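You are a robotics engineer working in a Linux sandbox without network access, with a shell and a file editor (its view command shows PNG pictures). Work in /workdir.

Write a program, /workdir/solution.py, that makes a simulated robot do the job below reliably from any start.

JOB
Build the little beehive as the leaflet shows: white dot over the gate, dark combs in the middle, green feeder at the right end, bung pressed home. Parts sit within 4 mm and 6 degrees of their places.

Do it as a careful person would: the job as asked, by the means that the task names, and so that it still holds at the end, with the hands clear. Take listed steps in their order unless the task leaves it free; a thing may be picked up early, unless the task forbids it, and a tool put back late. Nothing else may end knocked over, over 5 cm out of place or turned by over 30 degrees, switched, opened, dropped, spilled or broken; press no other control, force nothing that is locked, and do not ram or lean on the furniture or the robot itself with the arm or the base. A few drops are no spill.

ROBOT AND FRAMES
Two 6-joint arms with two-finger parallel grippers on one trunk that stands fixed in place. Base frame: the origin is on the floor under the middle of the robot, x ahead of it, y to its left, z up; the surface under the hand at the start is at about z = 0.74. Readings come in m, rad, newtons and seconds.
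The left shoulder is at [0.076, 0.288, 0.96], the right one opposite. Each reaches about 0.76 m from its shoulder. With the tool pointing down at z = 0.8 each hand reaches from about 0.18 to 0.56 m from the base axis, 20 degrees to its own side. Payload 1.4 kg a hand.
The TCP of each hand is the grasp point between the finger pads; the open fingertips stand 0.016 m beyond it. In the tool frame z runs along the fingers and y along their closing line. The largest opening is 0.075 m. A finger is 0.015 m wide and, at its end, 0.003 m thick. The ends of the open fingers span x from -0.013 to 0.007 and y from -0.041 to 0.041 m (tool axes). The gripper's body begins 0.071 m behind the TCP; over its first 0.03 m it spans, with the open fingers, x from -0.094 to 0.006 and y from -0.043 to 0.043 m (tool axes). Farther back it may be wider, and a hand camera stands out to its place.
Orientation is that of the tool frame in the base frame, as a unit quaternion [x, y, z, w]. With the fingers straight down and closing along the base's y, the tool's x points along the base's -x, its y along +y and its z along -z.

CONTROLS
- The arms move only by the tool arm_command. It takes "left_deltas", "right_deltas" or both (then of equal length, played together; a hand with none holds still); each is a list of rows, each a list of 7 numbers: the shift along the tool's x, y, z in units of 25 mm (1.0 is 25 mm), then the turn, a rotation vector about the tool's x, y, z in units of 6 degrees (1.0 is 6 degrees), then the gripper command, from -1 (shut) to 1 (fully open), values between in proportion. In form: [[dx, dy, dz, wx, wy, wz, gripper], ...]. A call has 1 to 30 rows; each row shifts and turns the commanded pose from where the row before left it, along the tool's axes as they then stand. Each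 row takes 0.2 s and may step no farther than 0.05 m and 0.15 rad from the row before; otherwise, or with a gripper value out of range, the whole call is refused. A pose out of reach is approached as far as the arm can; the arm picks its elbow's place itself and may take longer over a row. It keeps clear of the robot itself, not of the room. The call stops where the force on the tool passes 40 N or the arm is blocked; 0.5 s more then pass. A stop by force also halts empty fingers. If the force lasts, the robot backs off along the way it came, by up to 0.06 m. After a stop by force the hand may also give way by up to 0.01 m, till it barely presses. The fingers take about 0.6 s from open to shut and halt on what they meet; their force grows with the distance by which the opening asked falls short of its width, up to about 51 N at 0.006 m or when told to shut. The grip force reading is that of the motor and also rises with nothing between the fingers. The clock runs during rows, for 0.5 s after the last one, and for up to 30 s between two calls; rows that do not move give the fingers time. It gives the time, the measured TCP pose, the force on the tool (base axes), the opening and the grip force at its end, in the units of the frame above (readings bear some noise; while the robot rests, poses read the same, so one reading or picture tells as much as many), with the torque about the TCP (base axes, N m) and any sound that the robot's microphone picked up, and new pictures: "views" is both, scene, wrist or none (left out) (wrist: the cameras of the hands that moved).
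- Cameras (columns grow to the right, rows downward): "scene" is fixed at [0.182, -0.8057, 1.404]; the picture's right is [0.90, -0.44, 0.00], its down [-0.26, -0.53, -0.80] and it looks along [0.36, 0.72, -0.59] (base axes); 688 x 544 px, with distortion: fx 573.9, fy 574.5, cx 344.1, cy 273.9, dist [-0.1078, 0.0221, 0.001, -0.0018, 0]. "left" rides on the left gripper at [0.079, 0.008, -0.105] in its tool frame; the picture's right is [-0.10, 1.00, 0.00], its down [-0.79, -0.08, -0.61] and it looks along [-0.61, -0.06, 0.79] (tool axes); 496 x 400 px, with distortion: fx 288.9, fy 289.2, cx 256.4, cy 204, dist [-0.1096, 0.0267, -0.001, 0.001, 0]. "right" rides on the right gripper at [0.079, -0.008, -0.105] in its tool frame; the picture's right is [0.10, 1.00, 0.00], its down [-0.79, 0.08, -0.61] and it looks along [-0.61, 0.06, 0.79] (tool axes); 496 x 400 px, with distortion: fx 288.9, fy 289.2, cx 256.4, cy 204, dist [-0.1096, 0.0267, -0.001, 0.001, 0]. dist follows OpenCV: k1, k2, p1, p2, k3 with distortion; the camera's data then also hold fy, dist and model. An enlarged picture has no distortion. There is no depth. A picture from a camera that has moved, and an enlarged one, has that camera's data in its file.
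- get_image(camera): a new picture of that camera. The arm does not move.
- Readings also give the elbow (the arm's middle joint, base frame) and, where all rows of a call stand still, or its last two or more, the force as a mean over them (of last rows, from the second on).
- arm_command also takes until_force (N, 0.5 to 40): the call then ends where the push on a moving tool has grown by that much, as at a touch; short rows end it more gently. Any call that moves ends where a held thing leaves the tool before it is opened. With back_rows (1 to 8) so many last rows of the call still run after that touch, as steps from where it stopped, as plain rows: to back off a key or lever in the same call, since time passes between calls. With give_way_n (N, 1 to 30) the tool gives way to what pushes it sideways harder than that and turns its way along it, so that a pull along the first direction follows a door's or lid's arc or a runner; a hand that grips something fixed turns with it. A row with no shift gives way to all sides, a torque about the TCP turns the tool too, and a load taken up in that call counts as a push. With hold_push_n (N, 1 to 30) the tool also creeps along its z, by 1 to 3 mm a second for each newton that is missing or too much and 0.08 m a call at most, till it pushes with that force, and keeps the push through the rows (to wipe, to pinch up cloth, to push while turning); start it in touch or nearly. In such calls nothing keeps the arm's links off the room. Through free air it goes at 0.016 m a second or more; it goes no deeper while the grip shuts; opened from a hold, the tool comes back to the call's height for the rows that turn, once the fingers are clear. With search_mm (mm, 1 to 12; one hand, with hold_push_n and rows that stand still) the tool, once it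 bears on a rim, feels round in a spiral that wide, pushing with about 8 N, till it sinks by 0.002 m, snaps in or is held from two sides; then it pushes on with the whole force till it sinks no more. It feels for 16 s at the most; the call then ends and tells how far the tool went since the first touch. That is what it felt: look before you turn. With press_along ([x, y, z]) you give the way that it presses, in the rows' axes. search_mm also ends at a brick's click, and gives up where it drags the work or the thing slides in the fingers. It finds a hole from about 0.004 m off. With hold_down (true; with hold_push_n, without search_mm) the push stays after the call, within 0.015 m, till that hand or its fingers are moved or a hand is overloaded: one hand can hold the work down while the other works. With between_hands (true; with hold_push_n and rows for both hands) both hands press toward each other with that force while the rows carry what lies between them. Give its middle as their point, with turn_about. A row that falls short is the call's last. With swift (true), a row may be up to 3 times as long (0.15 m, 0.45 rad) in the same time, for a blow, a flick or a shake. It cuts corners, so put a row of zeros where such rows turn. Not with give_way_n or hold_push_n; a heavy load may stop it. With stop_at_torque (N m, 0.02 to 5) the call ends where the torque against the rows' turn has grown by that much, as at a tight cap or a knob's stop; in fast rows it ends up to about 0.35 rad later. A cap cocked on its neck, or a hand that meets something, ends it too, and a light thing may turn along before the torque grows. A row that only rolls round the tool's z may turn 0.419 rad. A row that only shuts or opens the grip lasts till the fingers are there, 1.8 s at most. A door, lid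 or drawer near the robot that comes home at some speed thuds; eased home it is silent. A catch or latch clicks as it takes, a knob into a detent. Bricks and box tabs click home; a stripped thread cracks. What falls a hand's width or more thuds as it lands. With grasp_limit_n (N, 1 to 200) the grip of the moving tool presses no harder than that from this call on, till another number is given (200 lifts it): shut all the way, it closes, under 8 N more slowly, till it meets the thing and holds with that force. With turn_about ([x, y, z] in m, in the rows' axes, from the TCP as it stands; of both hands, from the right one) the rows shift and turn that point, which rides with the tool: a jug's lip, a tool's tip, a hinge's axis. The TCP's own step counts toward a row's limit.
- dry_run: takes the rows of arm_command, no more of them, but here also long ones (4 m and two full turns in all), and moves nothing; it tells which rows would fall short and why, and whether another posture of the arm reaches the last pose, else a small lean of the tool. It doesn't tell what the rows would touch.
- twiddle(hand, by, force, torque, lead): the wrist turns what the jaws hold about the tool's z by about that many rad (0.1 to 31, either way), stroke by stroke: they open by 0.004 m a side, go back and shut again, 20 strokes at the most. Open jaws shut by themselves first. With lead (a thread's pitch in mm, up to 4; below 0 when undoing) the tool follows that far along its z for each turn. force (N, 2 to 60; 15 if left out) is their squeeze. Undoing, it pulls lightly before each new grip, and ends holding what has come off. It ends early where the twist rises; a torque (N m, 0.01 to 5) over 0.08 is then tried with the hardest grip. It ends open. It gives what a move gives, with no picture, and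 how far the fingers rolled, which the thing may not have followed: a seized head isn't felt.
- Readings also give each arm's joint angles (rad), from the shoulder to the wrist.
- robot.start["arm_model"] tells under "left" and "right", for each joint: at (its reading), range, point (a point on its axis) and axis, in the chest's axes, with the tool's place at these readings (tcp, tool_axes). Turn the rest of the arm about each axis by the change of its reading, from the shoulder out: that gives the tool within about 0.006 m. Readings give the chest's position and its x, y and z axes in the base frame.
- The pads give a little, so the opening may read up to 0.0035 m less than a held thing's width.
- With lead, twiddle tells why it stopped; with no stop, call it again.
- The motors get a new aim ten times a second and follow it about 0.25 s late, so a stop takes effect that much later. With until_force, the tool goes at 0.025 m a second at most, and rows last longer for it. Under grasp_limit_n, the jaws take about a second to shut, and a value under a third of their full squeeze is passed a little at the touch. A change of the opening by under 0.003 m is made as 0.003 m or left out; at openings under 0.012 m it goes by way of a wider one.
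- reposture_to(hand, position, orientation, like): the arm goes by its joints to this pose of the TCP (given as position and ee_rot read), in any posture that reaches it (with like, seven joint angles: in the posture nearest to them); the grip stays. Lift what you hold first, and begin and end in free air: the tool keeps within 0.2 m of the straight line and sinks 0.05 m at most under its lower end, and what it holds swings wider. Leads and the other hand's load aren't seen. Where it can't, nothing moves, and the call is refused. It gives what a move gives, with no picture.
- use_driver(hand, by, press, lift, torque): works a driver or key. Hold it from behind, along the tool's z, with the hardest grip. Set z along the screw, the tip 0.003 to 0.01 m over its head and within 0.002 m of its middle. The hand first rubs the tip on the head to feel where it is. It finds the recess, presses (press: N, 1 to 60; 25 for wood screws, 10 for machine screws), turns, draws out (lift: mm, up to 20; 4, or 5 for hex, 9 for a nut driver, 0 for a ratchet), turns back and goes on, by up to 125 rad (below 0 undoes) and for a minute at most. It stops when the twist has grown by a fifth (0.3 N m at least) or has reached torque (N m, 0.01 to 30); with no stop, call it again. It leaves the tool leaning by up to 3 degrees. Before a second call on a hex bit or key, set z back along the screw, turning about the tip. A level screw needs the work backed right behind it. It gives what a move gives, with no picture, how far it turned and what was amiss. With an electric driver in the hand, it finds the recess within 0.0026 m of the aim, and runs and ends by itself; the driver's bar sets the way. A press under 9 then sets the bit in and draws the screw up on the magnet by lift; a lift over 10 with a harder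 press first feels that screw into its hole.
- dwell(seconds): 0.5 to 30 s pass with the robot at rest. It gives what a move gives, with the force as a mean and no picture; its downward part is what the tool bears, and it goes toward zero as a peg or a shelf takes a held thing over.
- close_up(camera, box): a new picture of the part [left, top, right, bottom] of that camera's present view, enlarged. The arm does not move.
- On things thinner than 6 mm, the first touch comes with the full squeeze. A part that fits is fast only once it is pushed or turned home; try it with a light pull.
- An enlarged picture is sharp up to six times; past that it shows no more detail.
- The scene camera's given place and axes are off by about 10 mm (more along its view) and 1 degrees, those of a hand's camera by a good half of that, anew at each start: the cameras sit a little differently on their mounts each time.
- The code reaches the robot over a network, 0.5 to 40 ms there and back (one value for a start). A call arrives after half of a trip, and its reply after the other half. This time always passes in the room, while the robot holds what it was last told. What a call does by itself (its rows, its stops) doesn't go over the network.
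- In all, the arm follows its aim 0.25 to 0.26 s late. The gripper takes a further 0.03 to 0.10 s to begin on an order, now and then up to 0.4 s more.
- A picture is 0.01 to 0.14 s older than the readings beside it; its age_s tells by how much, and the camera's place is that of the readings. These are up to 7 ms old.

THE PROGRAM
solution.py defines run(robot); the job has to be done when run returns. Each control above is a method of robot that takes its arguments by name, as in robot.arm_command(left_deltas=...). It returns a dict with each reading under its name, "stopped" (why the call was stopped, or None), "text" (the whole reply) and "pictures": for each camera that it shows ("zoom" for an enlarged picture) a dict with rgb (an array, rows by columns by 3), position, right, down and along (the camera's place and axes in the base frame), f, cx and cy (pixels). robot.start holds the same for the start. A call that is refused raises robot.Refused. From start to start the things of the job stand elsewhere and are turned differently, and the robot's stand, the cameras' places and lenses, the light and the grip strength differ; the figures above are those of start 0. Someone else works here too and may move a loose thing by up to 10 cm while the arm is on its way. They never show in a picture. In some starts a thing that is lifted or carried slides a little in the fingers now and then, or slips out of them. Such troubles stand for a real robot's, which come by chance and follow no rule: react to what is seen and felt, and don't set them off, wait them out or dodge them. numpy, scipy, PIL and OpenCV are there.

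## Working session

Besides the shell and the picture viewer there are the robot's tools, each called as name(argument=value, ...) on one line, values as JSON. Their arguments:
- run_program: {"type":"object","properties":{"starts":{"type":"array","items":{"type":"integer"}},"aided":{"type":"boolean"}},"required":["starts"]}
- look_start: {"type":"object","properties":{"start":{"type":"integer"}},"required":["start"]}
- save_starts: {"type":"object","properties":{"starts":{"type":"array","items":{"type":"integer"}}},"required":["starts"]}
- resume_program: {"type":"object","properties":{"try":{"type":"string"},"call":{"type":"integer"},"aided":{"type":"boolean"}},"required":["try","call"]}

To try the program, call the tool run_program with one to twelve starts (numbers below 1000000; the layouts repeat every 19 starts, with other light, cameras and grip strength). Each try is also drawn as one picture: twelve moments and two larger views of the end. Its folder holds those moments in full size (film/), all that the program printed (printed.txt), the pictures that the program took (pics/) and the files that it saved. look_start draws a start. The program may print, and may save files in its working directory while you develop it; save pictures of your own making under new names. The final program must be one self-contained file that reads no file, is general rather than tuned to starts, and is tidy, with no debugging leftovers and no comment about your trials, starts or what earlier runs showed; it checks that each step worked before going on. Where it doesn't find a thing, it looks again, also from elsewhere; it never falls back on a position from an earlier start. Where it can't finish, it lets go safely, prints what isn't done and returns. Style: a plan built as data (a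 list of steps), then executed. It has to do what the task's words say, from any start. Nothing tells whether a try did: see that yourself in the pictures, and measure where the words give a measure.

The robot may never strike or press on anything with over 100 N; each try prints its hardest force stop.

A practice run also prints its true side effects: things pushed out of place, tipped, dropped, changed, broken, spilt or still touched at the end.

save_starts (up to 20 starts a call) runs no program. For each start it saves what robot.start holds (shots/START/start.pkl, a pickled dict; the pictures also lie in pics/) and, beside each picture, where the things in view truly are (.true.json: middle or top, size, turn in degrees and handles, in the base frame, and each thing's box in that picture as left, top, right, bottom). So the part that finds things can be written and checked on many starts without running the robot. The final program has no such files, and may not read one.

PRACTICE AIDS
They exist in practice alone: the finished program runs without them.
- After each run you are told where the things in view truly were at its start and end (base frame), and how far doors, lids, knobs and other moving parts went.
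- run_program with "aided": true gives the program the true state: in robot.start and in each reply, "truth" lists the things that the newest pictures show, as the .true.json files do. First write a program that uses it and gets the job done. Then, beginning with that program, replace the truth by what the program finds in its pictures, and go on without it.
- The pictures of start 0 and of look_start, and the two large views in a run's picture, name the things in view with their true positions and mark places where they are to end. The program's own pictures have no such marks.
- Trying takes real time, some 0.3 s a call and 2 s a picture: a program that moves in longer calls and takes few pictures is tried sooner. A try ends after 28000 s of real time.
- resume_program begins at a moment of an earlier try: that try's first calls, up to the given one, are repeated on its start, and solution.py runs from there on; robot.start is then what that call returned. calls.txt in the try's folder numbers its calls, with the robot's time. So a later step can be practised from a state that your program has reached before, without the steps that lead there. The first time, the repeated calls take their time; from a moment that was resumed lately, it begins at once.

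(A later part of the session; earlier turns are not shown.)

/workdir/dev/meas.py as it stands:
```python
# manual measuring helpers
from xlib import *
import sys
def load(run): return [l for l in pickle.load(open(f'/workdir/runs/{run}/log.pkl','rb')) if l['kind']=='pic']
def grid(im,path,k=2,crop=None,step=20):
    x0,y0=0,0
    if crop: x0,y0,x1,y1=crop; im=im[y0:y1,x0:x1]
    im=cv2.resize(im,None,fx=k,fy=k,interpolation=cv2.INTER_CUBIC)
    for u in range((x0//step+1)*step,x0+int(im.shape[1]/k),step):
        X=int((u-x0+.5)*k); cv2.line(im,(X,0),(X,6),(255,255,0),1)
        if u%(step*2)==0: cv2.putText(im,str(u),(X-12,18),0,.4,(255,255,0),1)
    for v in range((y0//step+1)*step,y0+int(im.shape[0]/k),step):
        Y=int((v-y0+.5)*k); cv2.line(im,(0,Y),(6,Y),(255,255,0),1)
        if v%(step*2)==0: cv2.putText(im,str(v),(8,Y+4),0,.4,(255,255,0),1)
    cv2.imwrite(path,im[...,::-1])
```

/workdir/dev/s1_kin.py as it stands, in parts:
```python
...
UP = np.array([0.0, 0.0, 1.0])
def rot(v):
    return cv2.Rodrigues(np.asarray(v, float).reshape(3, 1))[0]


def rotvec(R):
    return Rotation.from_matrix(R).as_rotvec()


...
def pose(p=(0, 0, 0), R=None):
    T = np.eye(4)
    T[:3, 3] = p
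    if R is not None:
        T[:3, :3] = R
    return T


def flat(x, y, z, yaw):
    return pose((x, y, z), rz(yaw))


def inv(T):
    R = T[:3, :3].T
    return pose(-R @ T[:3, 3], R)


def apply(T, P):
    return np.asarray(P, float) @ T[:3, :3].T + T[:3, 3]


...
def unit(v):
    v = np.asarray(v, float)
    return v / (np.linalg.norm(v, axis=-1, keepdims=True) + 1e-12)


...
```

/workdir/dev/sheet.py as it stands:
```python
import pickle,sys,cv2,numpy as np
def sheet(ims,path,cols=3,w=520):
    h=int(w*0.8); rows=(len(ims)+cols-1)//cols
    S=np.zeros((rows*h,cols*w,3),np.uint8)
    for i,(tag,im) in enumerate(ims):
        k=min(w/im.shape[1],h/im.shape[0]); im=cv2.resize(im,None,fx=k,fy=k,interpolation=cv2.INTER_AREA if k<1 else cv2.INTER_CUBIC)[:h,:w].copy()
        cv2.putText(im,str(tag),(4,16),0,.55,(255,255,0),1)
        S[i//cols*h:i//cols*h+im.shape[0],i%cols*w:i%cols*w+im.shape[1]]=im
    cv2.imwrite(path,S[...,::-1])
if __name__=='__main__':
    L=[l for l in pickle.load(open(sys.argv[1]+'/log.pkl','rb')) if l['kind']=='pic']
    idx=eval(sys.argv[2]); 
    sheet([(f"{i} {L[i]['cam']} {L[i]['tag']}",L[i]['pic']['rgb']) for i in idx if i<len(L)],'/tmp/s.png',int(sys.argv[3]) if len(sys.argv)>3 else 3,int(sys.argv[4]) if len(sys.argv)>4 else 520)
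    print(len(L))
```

View /tmp/s.png

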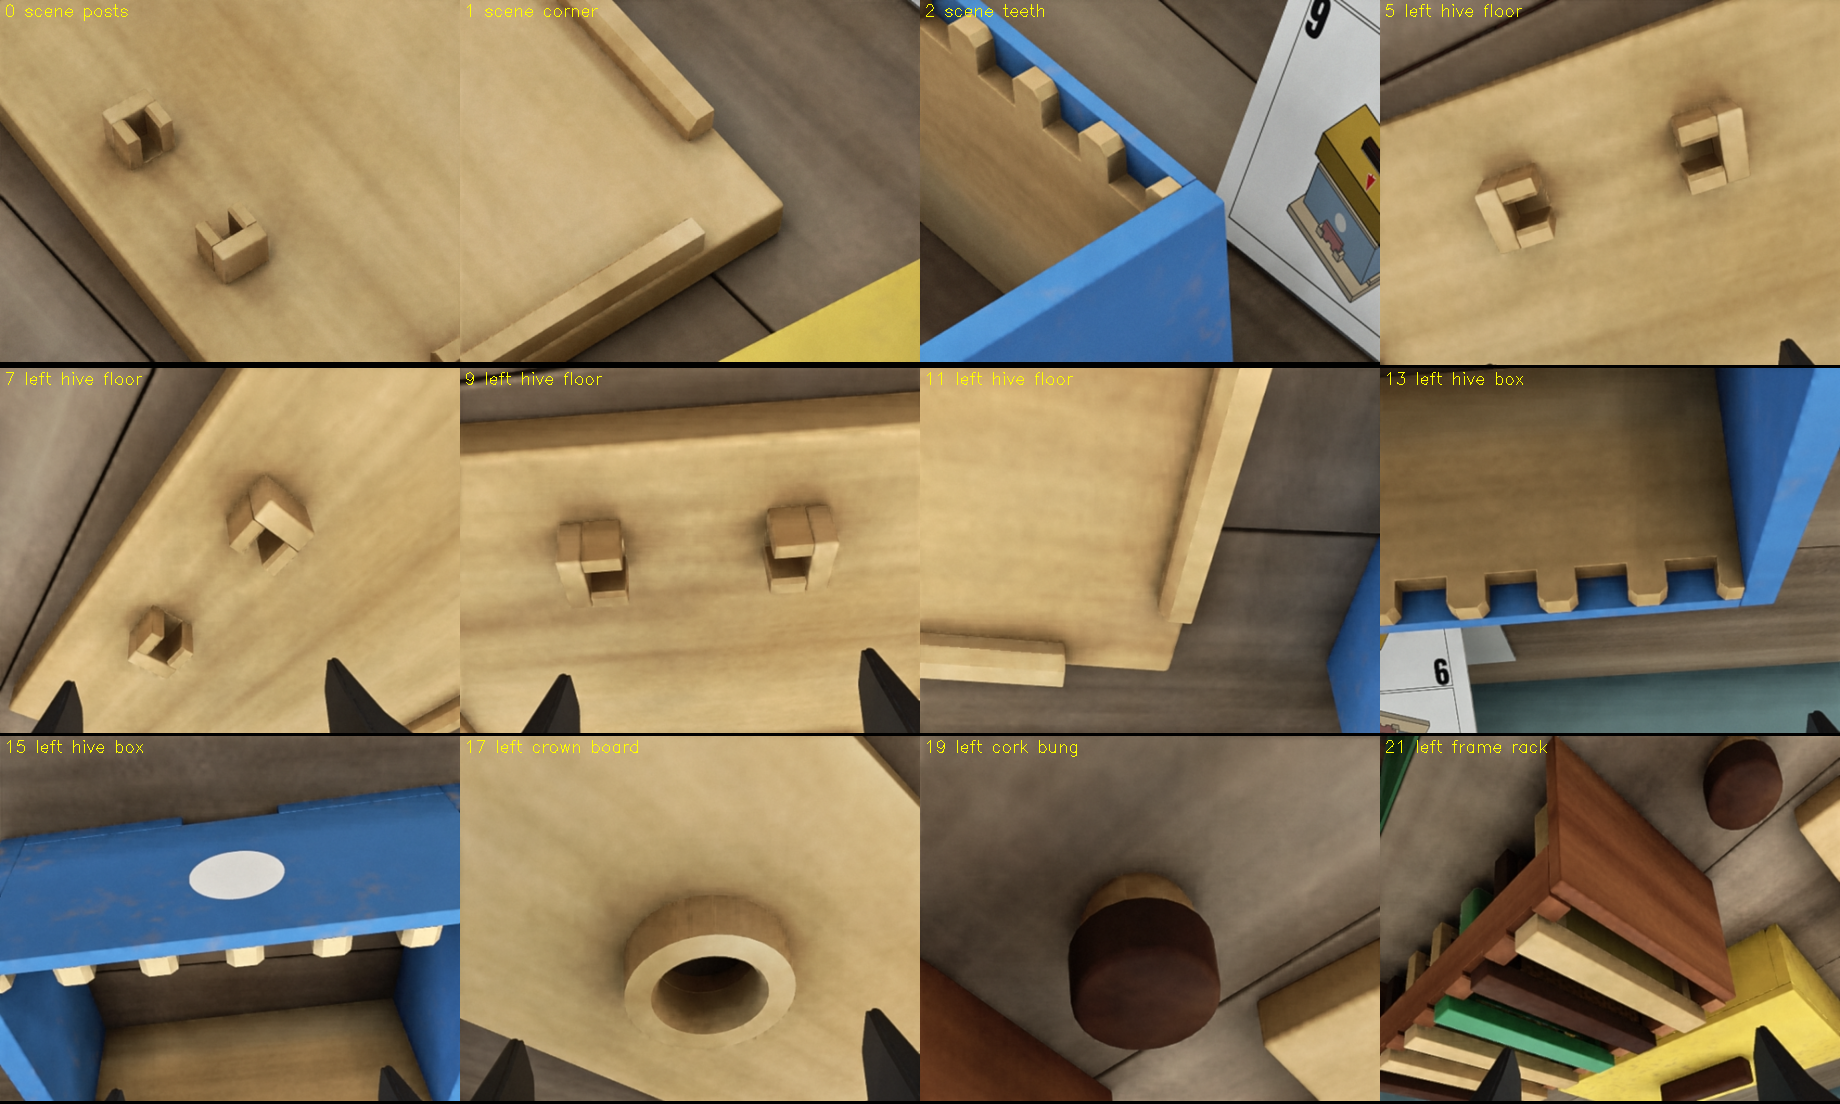

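```bash
cd /workdir/dev; cat > s2_shape.py <<'EOF'
from s1_kin import *  #dev
from scipy.spatial import ConvexHull

# ---------------------------------------------------------------- solid models (mm)

ANY, TABLE, PINE, BLUE, YELLOW, RED, GREEN, DARK, TEAK, WHITE, BLACK, WAX, CORK = range(13)


def block(x, y, z, stuff):
    return np.array([[i, j, k] for i in x for j in y for k in z], float), stuff


def prism(axis, span, outline, stuff):
    """A convex outline in the other two axes, drawn out along the given one."""
    return np.array([np.insert(np.array(p, float), axis, s) for s in span for p in outline]), stuff


def circle(radius, n=24):
    a = 2 * math.pi * np.arange(n + 1) / n
    return radius * np.c_[np.cos(a), np.sin(a)]


def mirrored(solids, axis):
    flip = np.where(np.arange(3) == axis, -1.0, 1.0)
    return solids + [(v * flip, stuff) for v, stuff in solids]


class Shape:
    """A union of convex solids: can be hit by rays, and knows points along its edges."""

    def __init__(self, solids, spacing=0.0015):
        self.verts = np.vstack([v for v, _ in solids]) / 1000
        planes, owner, edges, first = [], [], [], 0
        for index, (v, _) in enumerate(solids):
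            v = v / 1000
            faces = ConvexHull(v).equations
            faces = faces[np.unique(np.round(faces, 5) + 0.0, axis=0, return_index=True)[1]]
            on = np.abs(v @ faces[:, :3].T + faces[:, 3]) < 1e-7
            for i, j in zip(*np.nonzero(np.triu(on.astype(int) @ on.T.astype(int), 1) >= 2)):
                a, b = np.nonzero(on[i] & on[j])[0][:2]
                edges.append((first + i, first + j, len(owner) + a, len(owner) + b))
            planes.append(faces)
            owner += [index] * len(faces)
            first += len(v)
        self.planes, self.owner = np.vstack(planes), np.array(owner)
        self.starts = np.nonzero(np.diff(self.owner, prepend=-1))[0]
        self.stuff = np.array([stuff for _, stuff in solids])
        self.lo, self.hi = self.verts.min(0), self.verts.max(0)
        self.centre, self.radius = (self.lo + self.hi) / 2, np.linalg.norm(self.hi - self.lo) / 2
        self.corners = block(*zip(self.lo, self.hi), ANY)[0]
        self.edges = np.array(edges)
        start = self.verts[self.edges[:, 0]]
        along = self.verts[self.edges[:, 1]] - start
        count = np.maximum(1, (np.linalg.norm(along, axis=1) / spacing).astype(int))
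        edge = np.repeat(np.arange(len(edges)), count)
        part = np.concatenate([(np.arange(n) + 0.5) / n for n in count])
        points = start[edge] + part[:, None] * along[edge]
        normals = self.planes[self.edges[edge, 2:], :3]
        keep = self.depth(points + 5e-5 * normals.sum(1)) > 0
        self.edge, self.part, self.points = edge[keep], part[keep], points[keep]
        self.normals, self.tangent = normals[keep], unit(along)[self.edge]
        self.to_end = (np.minimum(part, 1 - part) * np.linalg.norm(along, axis=1)[edge])[keep]
        self.spacing = spacing

    def depth(self, P):
        """Roughly the distance of points from the shape; negative inside."""
        d = P @ self.planes[:, :3].T + self.planes[:, 3]
        return np.maximum.reduceat(d, self.starts, axis=1).min(1)

    def hit(self, origin, rays):
        """Distance along each ray and the index of the face that it meets first."""
        a = (self.planes[:, :3] @ origin + self.planes[:, 3]).astype(np.float32)
        b = (rays @ self.planes[:, :3].T).astype(np.float32)
        t = -a / np.where(np.abs(b) < 1e-9, 1e-9, b)
        entering = np.where(b <= -1e-9, t, -9.0)
        enter = np.maximum.reduceat(entering, self.starts, axis=1)
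        leave = np.minimum.reduceat(np.where(b > -1e-9, t, 9.0), self.starts, axis=1)
        enter[(enter > leave) | (enter < 0)] = np.inf
        solid = enter.argmin(1)
        face = np.where(self.owner == solid[:, None], entering, -99.0).argmax(1)
        return enter[np.arange(len(rays)), solid], face
EOF
cat > s3_see.py <<'EOF'
from s2_shape import *  #dev

# ---------------------------------------------------------------- pictures


class Body:
    """Something with a pose in the room: a part, a piece of the robot or a camera."""

    def __init__(self, name, shape=None, T=None):
        self.name, self.shape, self.T = name, shape, T


class View:
    """One picture, and the camera that took it."""

    def __init__(self, picture, camera):
        self.camera = camera
        self.rgb = np.ascontiguousarray(picture["rgb"][..., :3])
        self.size = np.array(self.rgb.shape[1::-1])
        self.f = np.array([picture["f"], picture.get("fy", picture["f"])])
        self.c = np.array([picture["cx"], picture["cy"]]) - CENTRE_SHIFT
        self.dist = np.array(picture.get("dist", np.zeros(5)), float)
        self.soft = cv2.GaussianBlur(self.rgb.astype(np.float32), (0, 0), 0.7)

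    def project(self, P):
        """Pixels and depths of points in the room."""
        Q = apply(inv(self.camera.T), P)
        z = np.maximum(Q[..., 2], 1e-3)
        x, y = np.clip(Q[..., 0] / z, -9, 9), np.clip(Q[..., 1] / z, -9, 9)
        k1, k2, p1, p2 = self.dist[:4]
        r = x * x + y * y
        k = 1 + k1 * r + k2 * r * r
        u = x * k + 2 * p1 * x * y + p2 * (r + 2 * x * x)
        v = y * k + 2 * p2 * x * y + p1 * (r + 2 * y * y)
        return np.stack([u, v], -1) * self.f + self.c, Q[..., 2]

    def rays(self, uv):
        xy = (np.asarray(uv, float) - self.c) / self.f
        xy = cv2.undistortPoints(xy.reshape(-1, 1, 2), np.eye(3), self.dist).reshape(-1, 2)
        return unit(np.c_[xy, np.ones(len(xy))]) @ self.camera.T[:3, :3].T

    def inside(self, uv, border=2):
        return ((uv >= border) & (uv <= self.size - 1 - border)).all(-1)


CENTRE_SHIFT = 0.0


def sample(image, uv):
    """Bilinear lookup at pixels of shape (n, m, 2)."""
    uv = uv.astype(np.float32)
    return cv2.remap(image, uv[..., 0], uv[..., 1], cv2.INTER_LINEAR, borderMode=cv2.BORDER_REPLICATE)


def cast(origin, rays, bodies, own=None):
    """Distance, material, normal and body of what each ray meets first; ties go to `own`."""
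    n = len(rays)
    best, stuff, normal, who = np.full(n, np.inf), np.full(n, ANY), np.tile(UP, (n, 1)), np.full(n, -1)
    for index, body in enumerate(bodies):
        shape, R = body.shape, body.T[:3, :3]
        o, d = (origin - body.T[:3, 3]) @ R, rays @ R
        with np.errstate(divide="ignore", invalid="ignore"):
            a, b = (shape.lo - 1e-4 - o) / d, (shape.hi + 1e-4 - o) / d
        near = np.nonzero(np.maximum(np.minimum(a, b).max(1), 0) < np.maximum(a, b).min(1))[0]
        if len(near):
            t, face = shape.hit(o, d[near])
            t = t + (0.0 if own is None or body is own else 0.003)
            first = t < best[near]
            near, face = near[first], face[first]
            best[near], stuff[near], who[near] = t[first], shape.stuff[shape.owner[face]], index
            normal[near] = shape.planes[face, :3] @ R.T
    return best, stuff, normal, who


class Edges:
    """Points on the edges of a body that a view should show, with what lies on either side."""

    def __init__(self, view, body, bodies, pitch=6.0, most=450):
        self.view, self.body = view, body
        shape, R, eye = body.shape, body.T[:3, :3], view.camera.T[:3, 3]
        P = apply(body.T, shape.points)
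        facing = np.einsum("nij,nj->ni", shape.normals, (eye - P) @ R) > 0
        smooth = (shape.normals[:, 0] * shape.normals[:, 1]).sum(1) > 0.9
        uv, z = view.project(P)
        i = np.nonzero(facing.any(1) & ~(smooth & facing.all(1)) & (z > 0.02) & view.inside(uv, 4))[0]
        step = view.project(P[i] + 1e-4 * shape.tangent[i] @ R.T)[0] - uv[i]
        pixels = np.linalg.norm(step, axis=1) * 1e4
        density = np.minimum(pixels * shape.spacing / pitch, 1.0) * (shape.to_end[i] * pixels > 1.5)
        density *= min(1.0, 2.0 * most / max(density.sum(), 1))
        chosen = np.diff(np.floor(np.cumsum(density) + 0.5), prepend=0) > 0
        i, tangent = i[chosen], unit(step[chosen])
        normal = np.c_[tangent[:, 1], -tangent[:, 0]]
        ray = P[i] - eye
        reach = np.linalg.norm(ray, axis=1)
        aside = 4e-5 * unit(np.cross(shape.tangent[i] @ R.T, ray))
        aside *= np.sign(((view.project(P[i] + aside)[0] - uv[i]) * normal).sum(1))[:, None]
        t, stuff, face, who = (a.reshape(2, len(i), *a.shape[1:]) for a in
                               cast(eye, unit(np.vstack([ray - aside, ray + aside])), bodies, body))
        on = np.abs(t - reach) < 0.0008
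        real = (stuff[0] != stuff[1]) | ((face[0] * face[1]).sum(1) < 0.9) | ~on.all(0)
        seen = on.any(0) & (t.min(0) > reach - 0.0008) & real
        self.index, self.normal, self.uv = i[seen], normal[seen], uv[i[seen]]
        self.points = shape.points[self.index]
        self.stuff, self.face, self.crease = stuff[:, seen], face[:, seen], on.all(0)[seen]
        self.count = len(self.index)

    def match(self, span, keep=4):
        """Finds the likeliest picture edges along each point's normal."""
        view = self.view
        s = np.arange(-span - 3, span + 4)
        line = self.uv[:, None] + s[None, :, None] * self.normal[:, None]
        along = 1.5 * np.c_[-self.normal[:, 1], self.normal[:, 0]][:, None]
        colour = (sample(view.soft, line - along) + sample(view.soft, line) + sample(view.soft, line + along)) / 3
        slope = np.linalg.norm(colour[:, 2:] - colour[:, :-2], axis=2)
        before, middle, after = slope[:, 1:-3], slope[:, 2:-2], slope[:, 3:-1]
        behind, ahead = (colour[:, :-6] + colour[:, 1:-5]) / 2, (colour[:, 6:] + colour[:, 5:-1]) / 2
        contrast = middle / (np.linalg.norm(colour[:, 3:-3], axis=2) + 40)
        score = contrast ** 2 / (contrast ** 2 + 0.05 ** 2)
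        score *= (middle >= before) & (middle > after) & view.inside(line[:, 3:-3], 1)
        score *= self.likeness(behind, ahead)
        place = s[3:-3] + 0.5 * (before - after) / np.minimum(before - 2 * middle + after, -1e-6)
        order = np.argsort(-score, axis=1)[:, :keep]
        self.score = np.take_along_axis(score, order, 1)
        self.place = np.where(self.score > 0, np.take_along_axis(place, order, 1), 0.0)

    def likeness(self, behind, ahead):
        return 1.0

    def offsets(self):
        """How far each point has moved along its normal since it was matched."""
        uv = self.view.project(apply(self.body.T, self.points))[0]
        return ((uv - self.uv) * self.normal).sum(1)

    def pull(self, sigma):
        """Miss of each point in pixels and its weight, blending the candidates within sigma."""
        miss = self.place - self.offsets()[:, None]
        w = self.score * np.exp(-0.5 * (miss / sigma) ** 2)
        total = w.sum(1)
        return (w * miss).sum(1) / (total + 1e-9), total / (total + 0.15)

    def gradient(self):
        """Pixels along the normal per metre that each point moves in the room, and the points."""
        P = apply(self.body.T, self.points)
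        uv = self.view.project(P[:, None] + 1e-5 * np.vstack([np.zeros(3), np.eye(3)]))[0]
        return ((uv[:, 1:] - uv[:, :1]) * self.normal[:, None]).sum(2) * 1e5, P
EOF
cat > models0.py <<'EOF'
from s2_shape import *
def floor(p):
    t=p['t']
    s=[block((-131,131),(-103,103),(0,t),PINE)]
    s+=mirrored([prism(1,(p['sy0'],p['sy1']),[(p['sx0'],t),(p['sx1'],t),(p['sx1'],p['rz']),(p['sx0']+p['rc'],p['rz']),(p['sx0'],p['rz']-p['rd'])],PINE)],0)
    s+=[prism(0,(-p['bx'],p['bx']),[(p['by0'],t),(p['by1'],t),(p['by1'],p['rz']),(p['by0']+p['rc'],p['rz']),(p['by0'],p['rz']-p['rd'])],PINE)]
    g=p['gy']; post=[block((p['px1'],p['px2']),(g-p['pw'],g+p['pw']),(t,36),PINE)]
    for k in (-1,1):
        post.append(prism(0,(p['px0'],p['px1']),[(g+k*p['ps'],t),(g+k*p['pw'],t),(g+k*p['pw'],36),(g+k*(p['ps']+p['pc']),36),(g+k*p['ps'],36-p['pd'])],PINE))
    return s+mirrored(post,0)
P_floor=dict(t=14,sy0=-30,sy1=70,sx0=120,sx1=128,rz=26,rc=3,rd=4,bx=90,by0=95,by1=102,gy=-62,px0=26,px1=36,px2=43,pw=11,ps=5,pc=2,pd=3)
def box(p):
    x=p['x']; y=p['y']
    s=mirrored([block((x,118),(-73,73),(0,110),BLUE)],0)
    s+=[block((-x,x),(y,73),(0,110),BLUE),block((-x,x),(-73,-y),(p['nz'],110),BLUE)]+mirrored([block((p['nx'],x),(-73,-y),(0,p['nz']),BLUE)],0)
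    l=[block((-x,x),(p['ly'],y),(p['lb'],p['lz']),PINE)]
    for i in range(7):
        c=(i-3)*p['pitch']; a,b=max(c-p['tw'],-x),min(c+p['tw'],x)
        o=[(a,p['lz']),(b,p['lz'])]
        o+=[(b,p['tz']-p['td']),(b-p['tc'],p['tz'])] if i<6 else [(b,p['tz'])]
        o+=[(a,p['tz']-p['td']),(a+p['tc'],p['tz'])] if i>0 else [(a,p['tz'])]
        l.append(prism(1,(p['ly'],y),o,PINE))
    s+=mirrored(l,1)
    s.append(prism(1,(-73.3,-72),circle(p['dr'])[:-1]+[0,p['dz']],WHITE))
    return s
P_box=dict(x=108,y=68,nz=8,nx=22,ly=59,lb=0.5,lz=96,pitch=35,tw=6.5,tz=108,td=4,tc=3,dr=18,dz=68)
def crown(p):
    s=[block((-118,118),(-73,73),(0,p['t']),PINE)]
    o,i=circle(p['ro'],16),circle(p['ri'],16)
    return s+[prism(2,(p['t'],24),[o[k],o[k+1],i[k+1],i[k]],PINE) for k in range(16)]
P_crown=dict(t=8,ro=24,ri=16)
def roof(p):
    return [block((-130.5,130.5),(-85.5,85.5),(0,p['h']),YELLOW),block((-p['hx'],p['hx']),(-p['hy'],p['hy']),(p['h'],90),DARK)]
P_roof=dict(h=66,hx=45,hy=10)
def bung(p):
    return [prism(2,(0,p['h']),circle(p['r'])[:-1],CORK),prism(2,(p['h'],30),circle(19)[:-1],DARK)]
P_bung=dict(h=14,r=16)
def gateblock(p):
    return [block((-40,40),(-22,22),(0,6),TEAK)]+mirrored([block((-40,40),(p['s'],22),(6,16),TEAK)],1)+[block((-35,35),(-4,4),(6,44),RED)]
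P_gateblock=dict(s=5)
def frame(w,stuff,fill,p,dx=0,dz=0):
    s=[block((-w/2,w/2),(-66,66),(97-p['fb'],97),stuff)]
    s+=mirrored([block((-p['fw'],p['fw']),(p['fy0'],p['fy1']),(0,97-p['fb']),stuff)],1)
    s+=[block((-p['fw'],p['fw']),(-p['fy0'],p['fy0']),(0,p['fz']),stuff),block((-p['ff'],p['ff']),(-p['fy0'],p['fy0']),(p['fz'],97-p['fb']),fill)]
    return [(v+[dx,0,dz],m) for v,m in s]
def rack(p):
    x=p['x']
    s=mirrored([block((x,133),(-70,70),(0,p['ez']),TEAK)],0)
    l=[block((-x,x),(p['ly'],70),(p['lb'],p['lz']),TEAK)]
    for i in range(7):
        c=(i-3)*p['pitch']; a,b=max(c-p['tw'],-x),min(c+p['tw'],x)
        l.append(block((a,b),(p['ly'],70),(p['lz'],98),TEAK))
    s+=mirrored(l,1)
    for i,(w,st,fi) in enumerate([(18,PINE,WAX),(20,DARK,DARK),(22,GREEN,GREEN),(18,PINE,WAX),(18,PINE,WAX),(20,DARK,DARK)]):
        s+=frame(w,st,fi,p,(i-2.5)*p['pitch'],9)
    return s
P_rack=dict(x=125,ez=97,ly=59,lb=76,lz=92,pitch=41,tw=8,fb=14,fw=8,fy0=50,fy1=56,fz=8,ff=2)
EOF
cat > modfit.py <<'EOF'
from s3_see import *
import models0 as M, pickle, sys
from meas import load
from sheet import sheet
NAMES=dict(floor='hive floor',box='hive box',crown='crown board',roof='hive roof',bung='cork bung',gateblock='gate block',rack='frame rack')
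def campose(p):
    R=np.c_[p['right'],p['down'],p['along']]; u,_,v=np.linalg.svd(R); return pose(p['position'],u@v)
def overlay(v,E,k=2,sig=1.5):
    im=cv2.resize(v.rgb,None,fx=k,fy=k,interpolation=cv2.INTER_CUBIC)
    for e in E:
        uv=v.project(apply(e.body.T,e.points))[0]
        w=e.pull(sig)[1] if hasattr(e,'score') else np.ones(e.count)
        for (u,vv),ww in zip(uv,w): cv2.circle(im,(int(((u+.5)*k-.5)*8),int(((vv+.5)*k-.5)*8)),8,(0,255,0) if ww>.5 else (255,0,255),-1,cv2.LINE_AA,3)
    return im
def nudge(T,d,about):
    return pose(about+rot(d[3:])@(T[:3,3]-about)+d[:3],rot(d[3:])@T[:3,:3])
def coarse(v,body,span):
    e=Edges(v,body,[body]); e.match(span,8)
    g=np.arange(-span,span+1,2.); D=np.stack(np.meshgrid(g,g),-1).reshape(-1,2)
    sc=[(e.score*np.exp(-.5*((e.place-(e.normal@d)[:,None])/4)**2)).max(1).sum() for d in D]
    d=D[np.argmax(sc)]/v.f
    C=v.camera.T; v.camera.T=pose(C[:3,3],C[:3,:3]@rot([d[1],-d[0],0]))
def fit(name,groups,P,free,sched,order=None):
    fn=getattr(M,name)
    for span,sigs,usep in sched:
        body=Body(name,Shape(fn(P)),np.eye(4)); fr=free if usep else []
        dV=np.array([(np.vstack([v for v,_ in fn({**P,k:P[k]+.01})])/1000-body.shape.verts)*100 for k in fr])
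        EE=[]
        for gi,G in enumerate(groups):
            for v in G:
                e=Edges(v,body,[body],most=900)
                if e.count<5: continue
                e.match(span); e.gi=gi; e.p0=e.points.copy()
                ed=body.shape.edges[body.shape.edge[e.index]]; t=body.shape.part[e.index][None,:,None]
                e.dP=dV[:,ed[:,0]]*(1-t)+dV[:,ed[:,1]]*t if len(fr) else np.zeros((0,e.count,3)); EE.append(e)
        n=6*len(groups)+len(fr); dp=np.zeros(len(fr))
        for sig in sigs:
            H=np.diag([1/.02**2]*3*0+sum([[1/.01**2]*3+[1/.05**2]*3 for _ in groups],[])+[1/1.5**2]*len(fr)); b=np.zeros(n)
            for e in EE:
                r,w=e.pull(sig); g,Pw=e.gradient(); J=np.zeros((e.count,n))
                J[:,6*e.gi:6*e.gi+6]=-np.c_[g,np.cross(Pw-body.shape.centre,g)]
                J[:,6*len(groups):]=np.einsum('kni,ni->nk',e.dP,g)
                w=w/sig**2; H+=J.T@(J*w[:,None]); b+=J.T@(w*r)
            d=np.linalg.solve(H,b); dp+=d[6*len(groups):]
            for gi,G in enumerate(groups): G[0].camera.T=nudge(G[0].camera.T,d[6*gi:6*gi+6],body.shape.centre)
            for e in EE: e.points=e.p0+np.einsum('k,kni->ni',dp,e.dP)
        for k,x in zip(fr,dp): P[k]+=x
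    return EE
def groups_for(name,spec):
    G=[]
    for run,idxs in spec:
        L=load(run)
        for idx in idxs:
            l=L[idx[0]]; t=[t for t in l['truth'] if t['name']==NAMES[name]][0]
            T=flat(*t['centre'][:2],.74,math.radians(t['yaw']))
            cam=Body('cam',None,inv(T)@campose(l['pic'])); cam.read=campose(l['pic']); cam.Tpart=T; cam.l=l
            G.append([View(L[i]['pic'],cam) for i in idx])
            for v,i in zip(G[-1],idx): v.tag=f'{run[:3]}:{i}'
    return G
def show(EE,idx=None,cols=3,w=620):
    sheet([(e.view.tag,overlay(e.view,[e])) for i,e in enumerate(EE) if idx is None or i in idx],'/tmp/s.png',cols,w)
EOF
cat > t1.py <<'EOF'
from modfit import *
name='floor'
G=groups_for(name,[('004_start10',[(0,),(11,),(13,),(15,)]),('005_start10',[(4,5),(6,7),(8,9),(10,11)])])
L=load('005_start10'); 
for i in (0,1): G[0].append(View(L[i]['pic'],G[0][0].camera)); G[0][-1].tag=f'005:{i}'
P=dict(M.P_floor); body=Body(name,Shape(M.floor(P)[:1]),np.eye(4))
for g in G: coarse(g[0],body,50)
full=M.floor; M.floor=lambda p: full(p)[:1]
EE=fit(name,G,P,['t'],[(25,[12,8,6,4],0),(12,[5,4,3,2],1),(6,[2,1.5,1],1)])
M.floor=full
EE=fit(name,G,P,[],[(6,[],0)]); print(P)
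pickle.dump([g[0].camera.T for g in G],open('/tmp/floorcams.pkl','wb'))
show(EE,[0,1,2,3,4,7])
EOF
time python3 t1.py
```

```text
{'t': np.float64(15.24770214320178), 'sy0': -30, 'sy1': 70, 'sx0': 120, 'sx1': 128, 'rz': 26, 'rc': 3, 'rd': 4, 'bx': 90, 'by0': 95, 'by1': 102, 'gy': -62, 'px0': 26, 'px1': 36, 'px2': 43, 'pw': 11, 'ps': 5, 'pc': 2, 'pd': 3}
real	0m1.397s
user	0m1.309s
sys	0m0.236s
```

View /tmp/s.png

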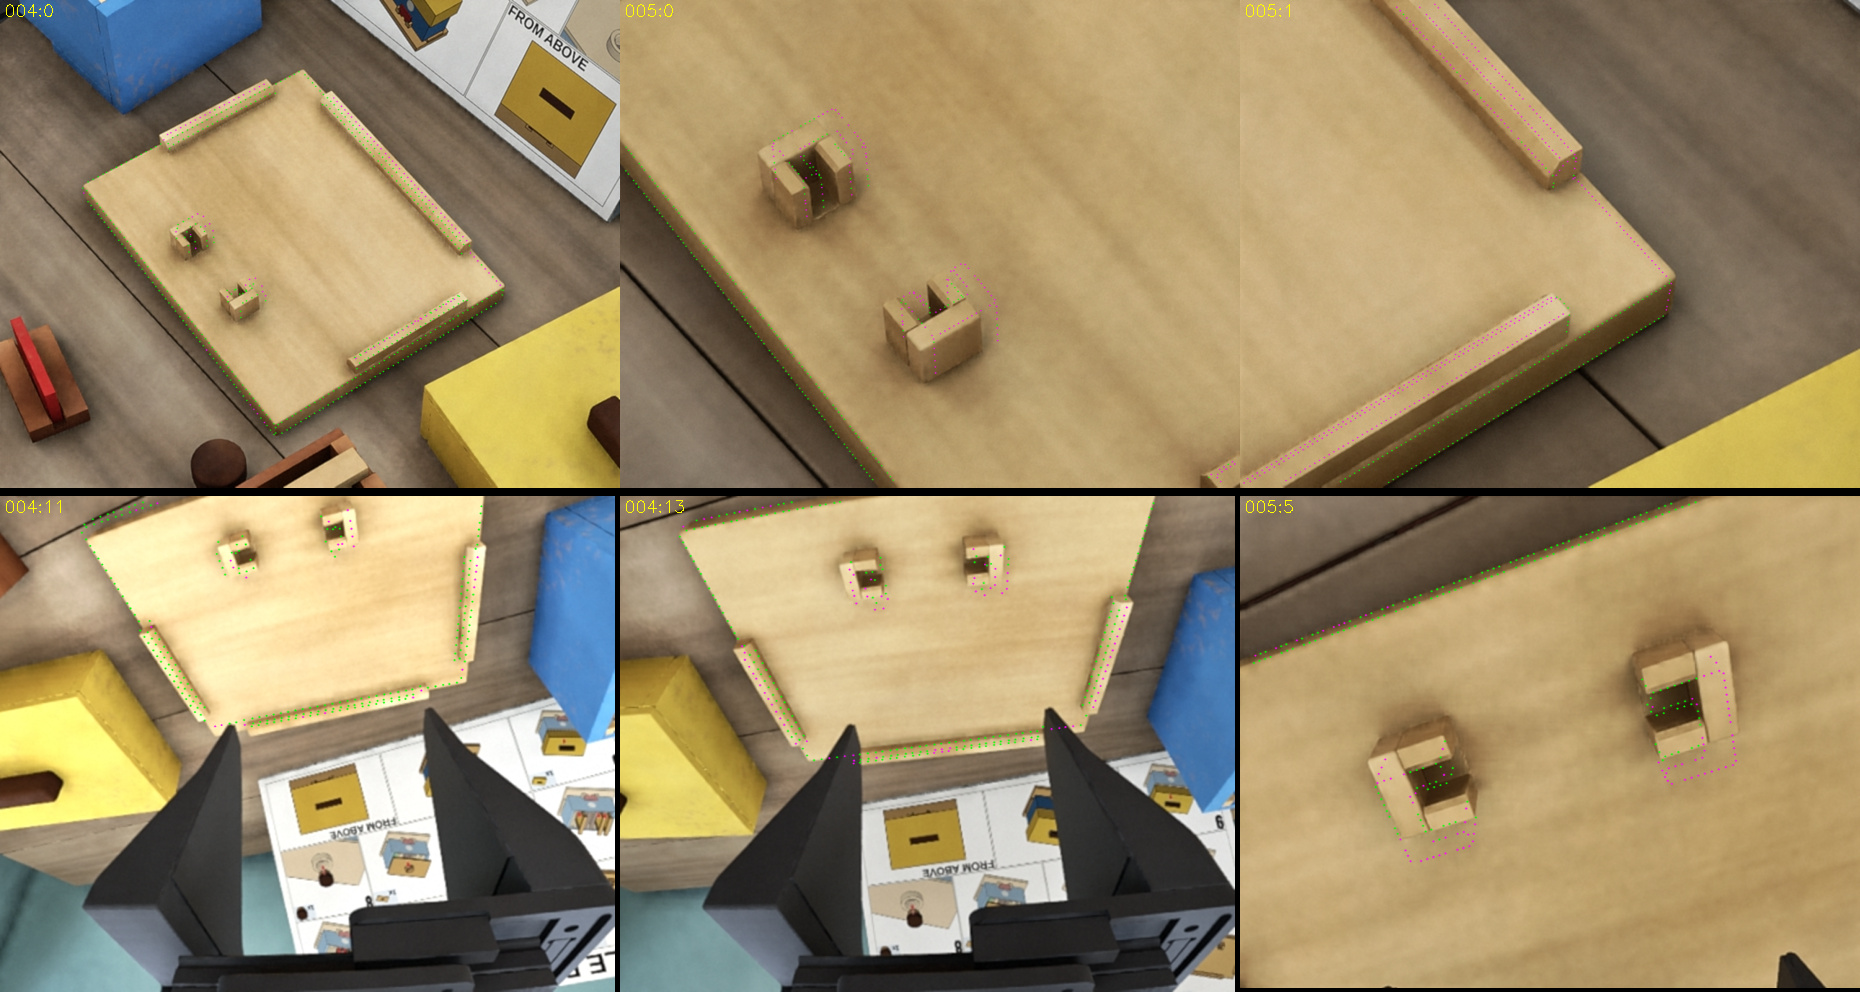

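```bash
cd /workdir/dev; cat > t1.py <<'EOF'
from modfit import *
name='floor'
G=groups_for(name,[('004_start10',[(0,),(11,),(13,),(15,)]),('005_start10',[(4,5),(6,7),(8,9),(10,11)])])
L=load('005_start10'); 
for i in (0,1): G[0].append(View(L[i]['pic'],G[0][0].camera)); G[0][-1].tag=f'005:{i}'
P=dict(M.P_floor); P.update(t=16,gy=-68.5,rz=28,px2=44,px1=37)
for g,T in zip(G,pickle.load(open('/tmp/floorcams.pkl','rb'))): g[0].camera.T=T
EE=fit(name,G,P,list(P),[(12,[8,6,4],0),(10,[5,4,3,2],1),(6,[3,2,1.5,1],1),(4,[1.5,1,1],1),(4,[1,1,1],1),(4,[1,1,1],1),(4,[],0)])
print({k:round(float(v),1) for k,v in P.items()})
show(EE,[1,2,7,9,11,13])
EOF
sed -i 's/,8,(0,255,0) if ww>.5 else (255,0,255)/,13,(0,200,0) if ww>.5 else (255,0,255)/' modfit.py
time python3 t1.py
```

```text
{'t': 15.7, 'sy0': -33.2, 'sy1': 66.8, 'sx0': 119.3, 'sx1': 130.3, 'rz': 28.4, 'rc': 2.9, 'rd': 5.5, 'bx': 90.3, 'by0': 91.1, 'by1': 101.9, 'gy': -67.9, 'px0': 24.2, 'px1': 36.2, 'px2': 43.6, 'pw': 10.5, 'ps': 4.6, 'pc': 1.4, 'pd': 1.6}
real	0m1.020s
user	0m1.638s
sys	0m0.127s
```

View /tmp/s.png

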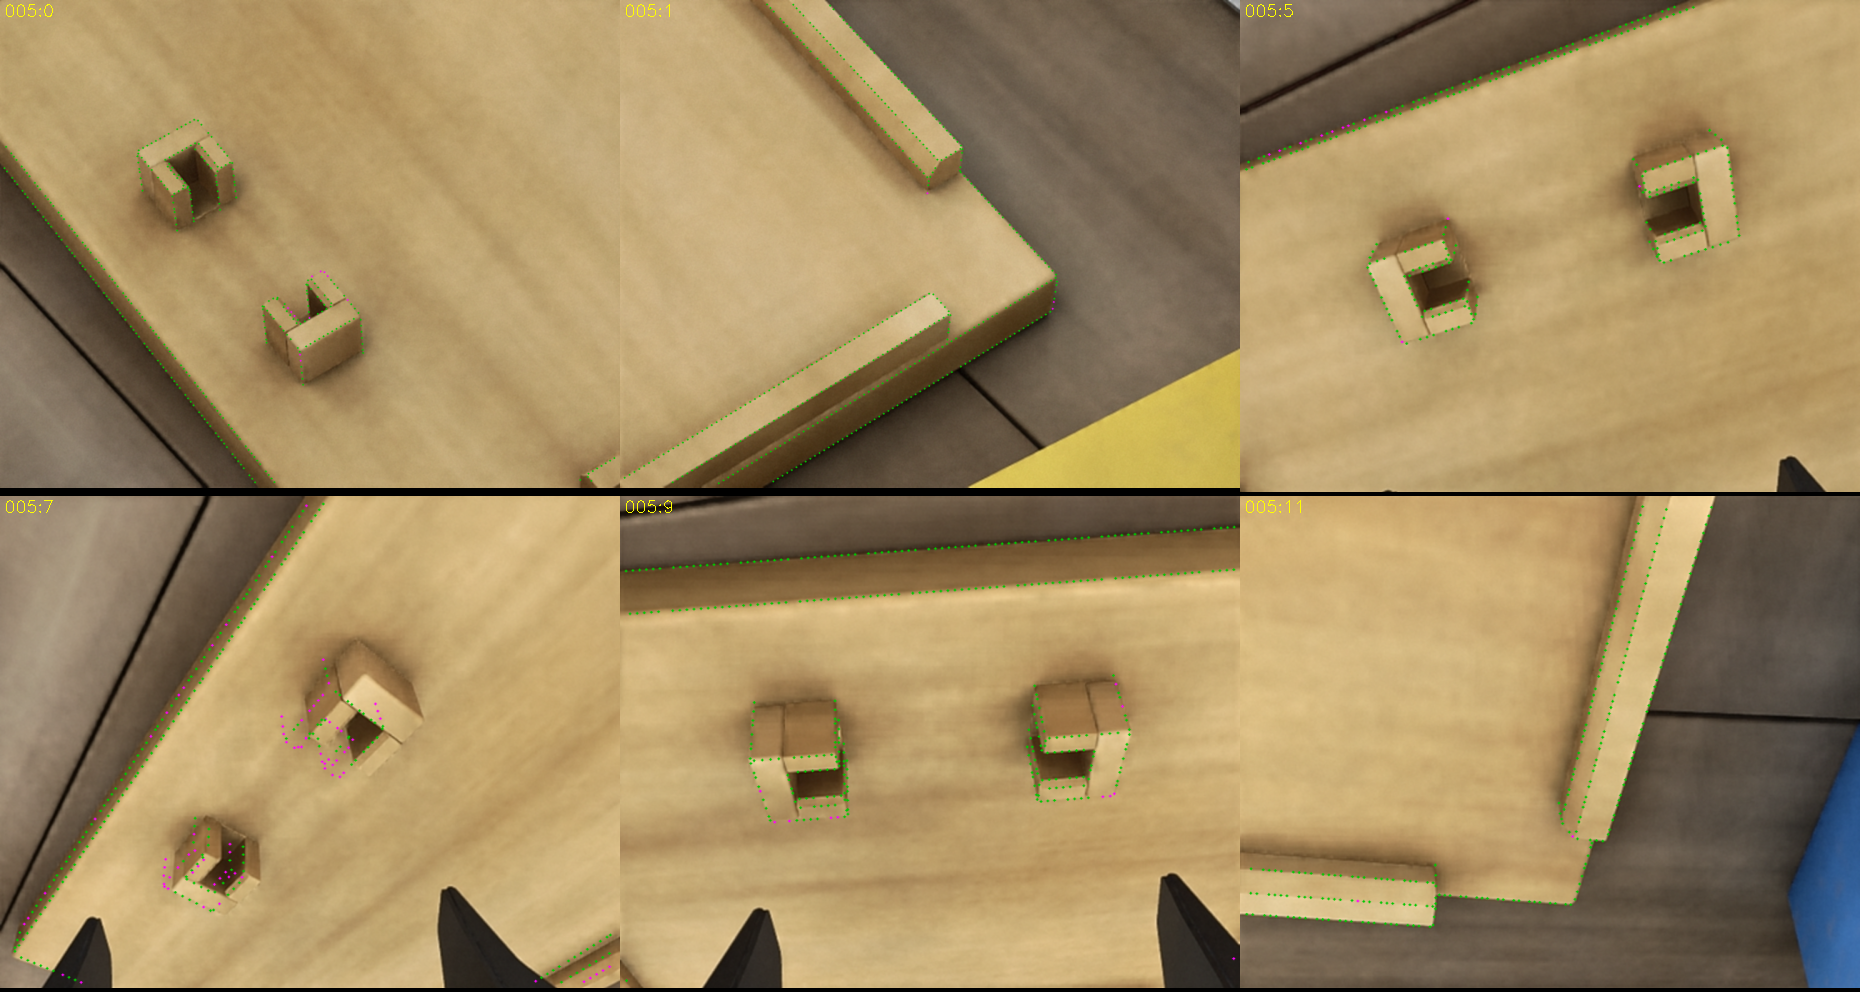

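```bash
cd /workdir/dev; cat > t2.py <<'EOF'
from modfit import *
def run(name,spec,extra=(),upd={},free=None,span=50):
    G=groups_for(name,spec)
    L=load('005_start10')
    for i in extra: G[0].append(View(L[i]['pic'],G[0][0].camera)); G[0][-1].tag=f'005:{i}'
    P=dict(getattr(M,'P_'+name)); P.update(upd); body=Body(name,Shape(getattr(M,name)(P)),np.eye(4))
    for g in G: coarse(g[0],body,span)
    fit(name,[g[:1] for g in G],P,[],[(20,[8,6,4,3],0),(10,[4,3,2],0)])
    EE=fit(name,G,P,free or list(P),[(14,[8,6,4],1),(10,[5,4,3,2],1),(6,[3,2,1.5,1],1),(4,[1.5,1,1],1),(4,[1,1,1],1),(4,[1,1,1],1),(4,[],0)])
    print(name,{k:round(float(v),1) for k,v in P.items()})
    for g in G:
        c=g[0].camera; T=c.Tpart@c.T; 
        print('  ',g[0].tag,c.l['cam'],np.round((T[:3,3]-c.read[:3,3])*1000,1),np.round(np.degrees(rotvec(T[:3,:3]@c.read[:3,:3].T)),1))
    return EE
if __name__=='__main__':
    EE=run('box',[('004_start10',[(1,),(17,18),(19,20),(21,22)]),('005_start10',[(12,13),(14,15)])],[2])
    show(EE,[0,1,3,5,9,11])
EOF
time python3 t2.py
```

```text
box {'x': 104.3, 'y': 67.0, 'nz': 10.0, 'nx': 24.4, 'ly': 59.2, 'lb': 0.2, 'lz': 96.7, 'pitch': 34.0, 'tw': 7.4, 'tz': 110.1, 'td': 2.9, 'tc': 2.9, 'dr': 20.5, 'dz': 65.4}
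   004:1 scene [-4.6 -2.4  2.7] [-0.2 -0.3 -0.7]
   004:17 left [  2.3 -11.5  -1. ] [1.5 1.4 1.6]
   004:19 left [  4.1 -10.   -1.4] [1.4 1.1 1.5]
   004:21 left [  0.1 -14.1   0.7] [1.5 1.6 2. ]
   005:12 left [  0.7 -12.4  -0.5] [0.5 2.  2.7]
   005:14 left [ -0.4 -11.6   0.6] [1.5 1.5 1.7]
real	0m2.081s
user	0m3.670s
sys	0m0.136s
```

View /tmp/s.png

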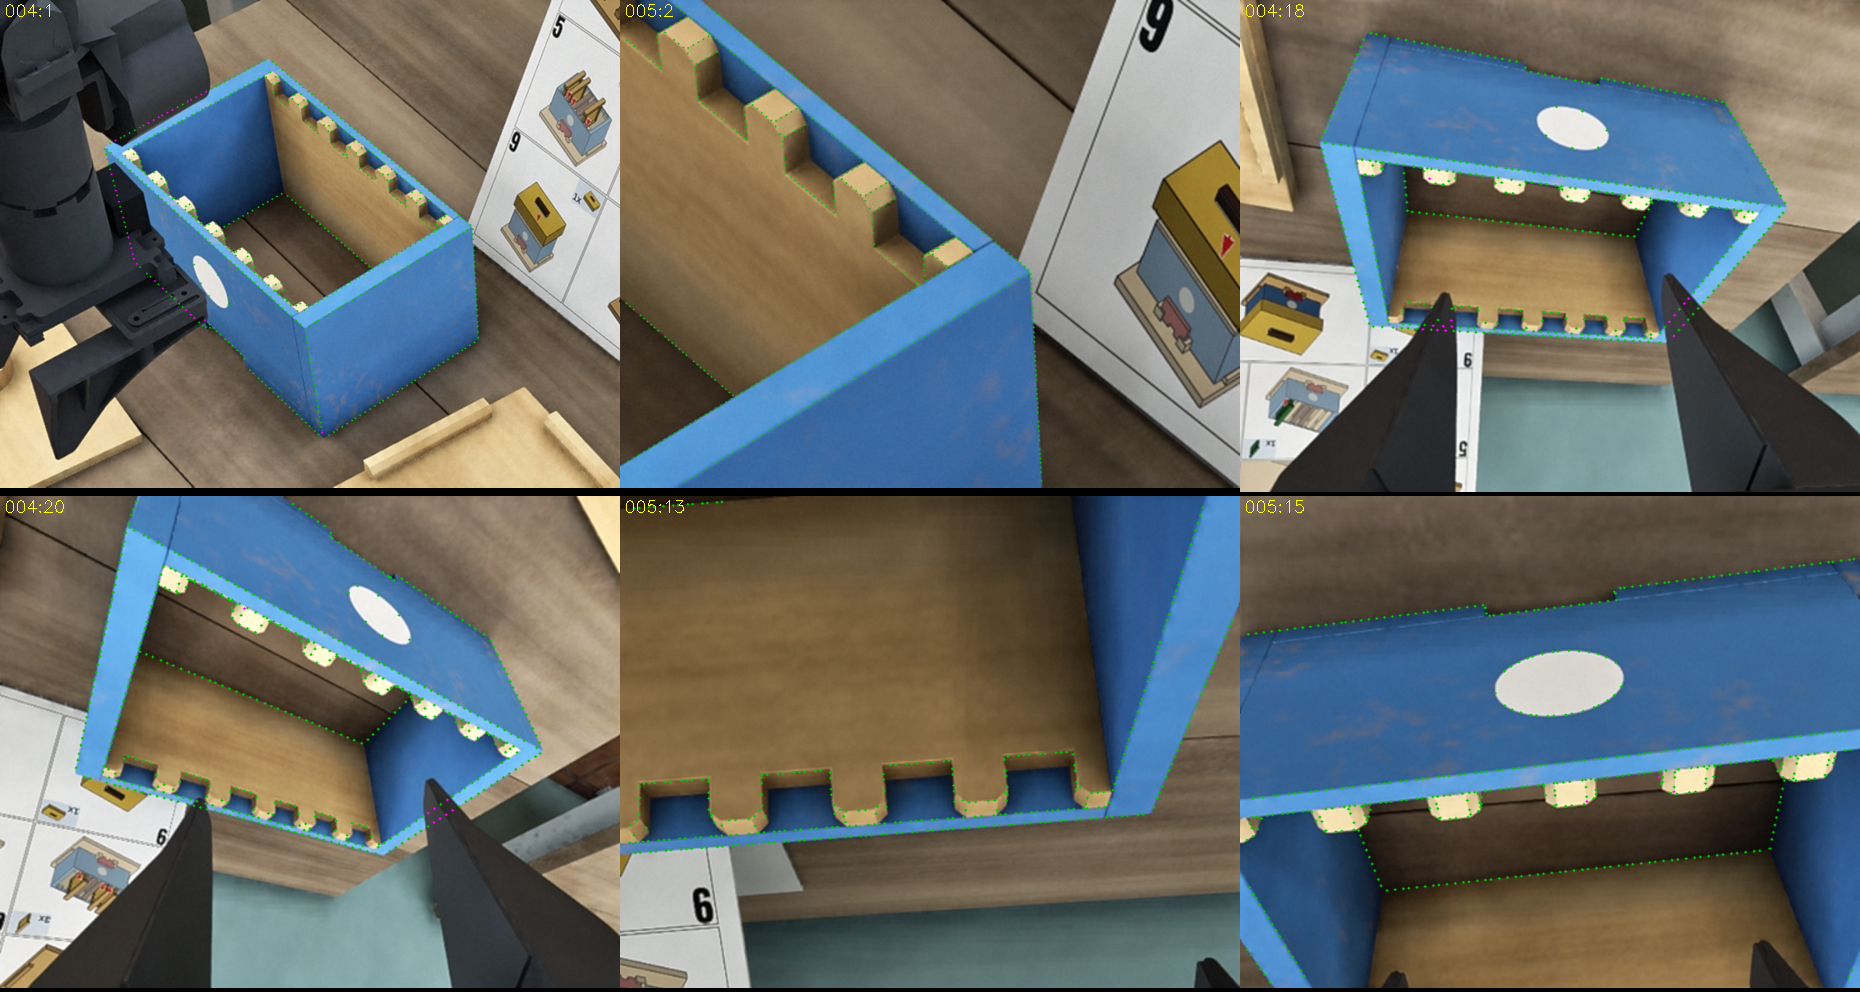

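```bash
cd /workdir/dev; cat > t3.py <<'EOF'
from t2 import *
A=run('crown',[('004_start10',[(2,),(23,24),(25,26)]),('005_start10',[(16,17)])])
B=run('roof',[('004_start10',[(6,),(35,36),(37,38)])])
C=run('gateblock',[('004_start10',[(3,),(7,8),(9,10)])],span=90)
D=run('rack',[('005_start10',[(20,21),(22,23),(24,25)])])
L=load('004_start10')
show([A[0],A[-1],B[0],B[-1],C[0],D[1],D[3],D[5],D[4]],None,3,600)
EOF
time python3 t3.py
```

```text
crown {'t': 7.3, 'ro': 26.3, 'ri': 18.0}
   004:2 scene [-0.  34.7 37.8] [-2.4  0.1 -0.9]
   004:23 left [ 7.5 -9.8 -2. ] [1.5 1.9 0.4]
   004:25 left [ 6.3 -9.7  0.6] [0.4 2.7 1.2]
   005:16 left [  6.  -11.8  -0.8] [0.3 2.4 1.6]
roof {'h': 64.8, 'hx': 48.8, 'hy': 9.8}
   004:6 scene [ 2.8 -3.7  3.9] [-0.1  0.1 -0.6]
   004:35 right [-4.4 -1.3 -0.2] [-0.6  0.1  1.7]
   004:37 right [-6.2 -3.4  0.5] [-0.7  1.3  1.9]
gateblock {'s': 5.7}
   004:3 scene [-5.8 -4.4 -0.5] [-0.  -0.3 -0.9]
   004:7 left [-2.5 -9.3  0.3] [ 3.  -1.1  0. ]
   004:9 left [ 1.4 -6.8 -1.3] [2.1 0.1 1.3]
rack {'x': 125.4, 'ez': 95.8, 'ly': 58.3, 'lb': 68.6, 'lz': 94.1, 'pitch': 41.1, 'tw': 9.7, 'fb': 11.2, 'fw': 7.3, 'fy0': 54.2, 'fy1': 54.1, 'fz': -0.4, 'ff': 1.2}
   005:20 left [-4.1 -4.3 -2.8] [ 1.6 -1.3  1.9]
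   005:22 right [ 8.4 -9.2  3.6] [0.2 2.6 3. ]
   005:24 right [-8.6 -3.7 -1.5] [-0.1  0.2  2.1]
real	0m3.924s
user	0m6.023s
sys	0m0.249s
```

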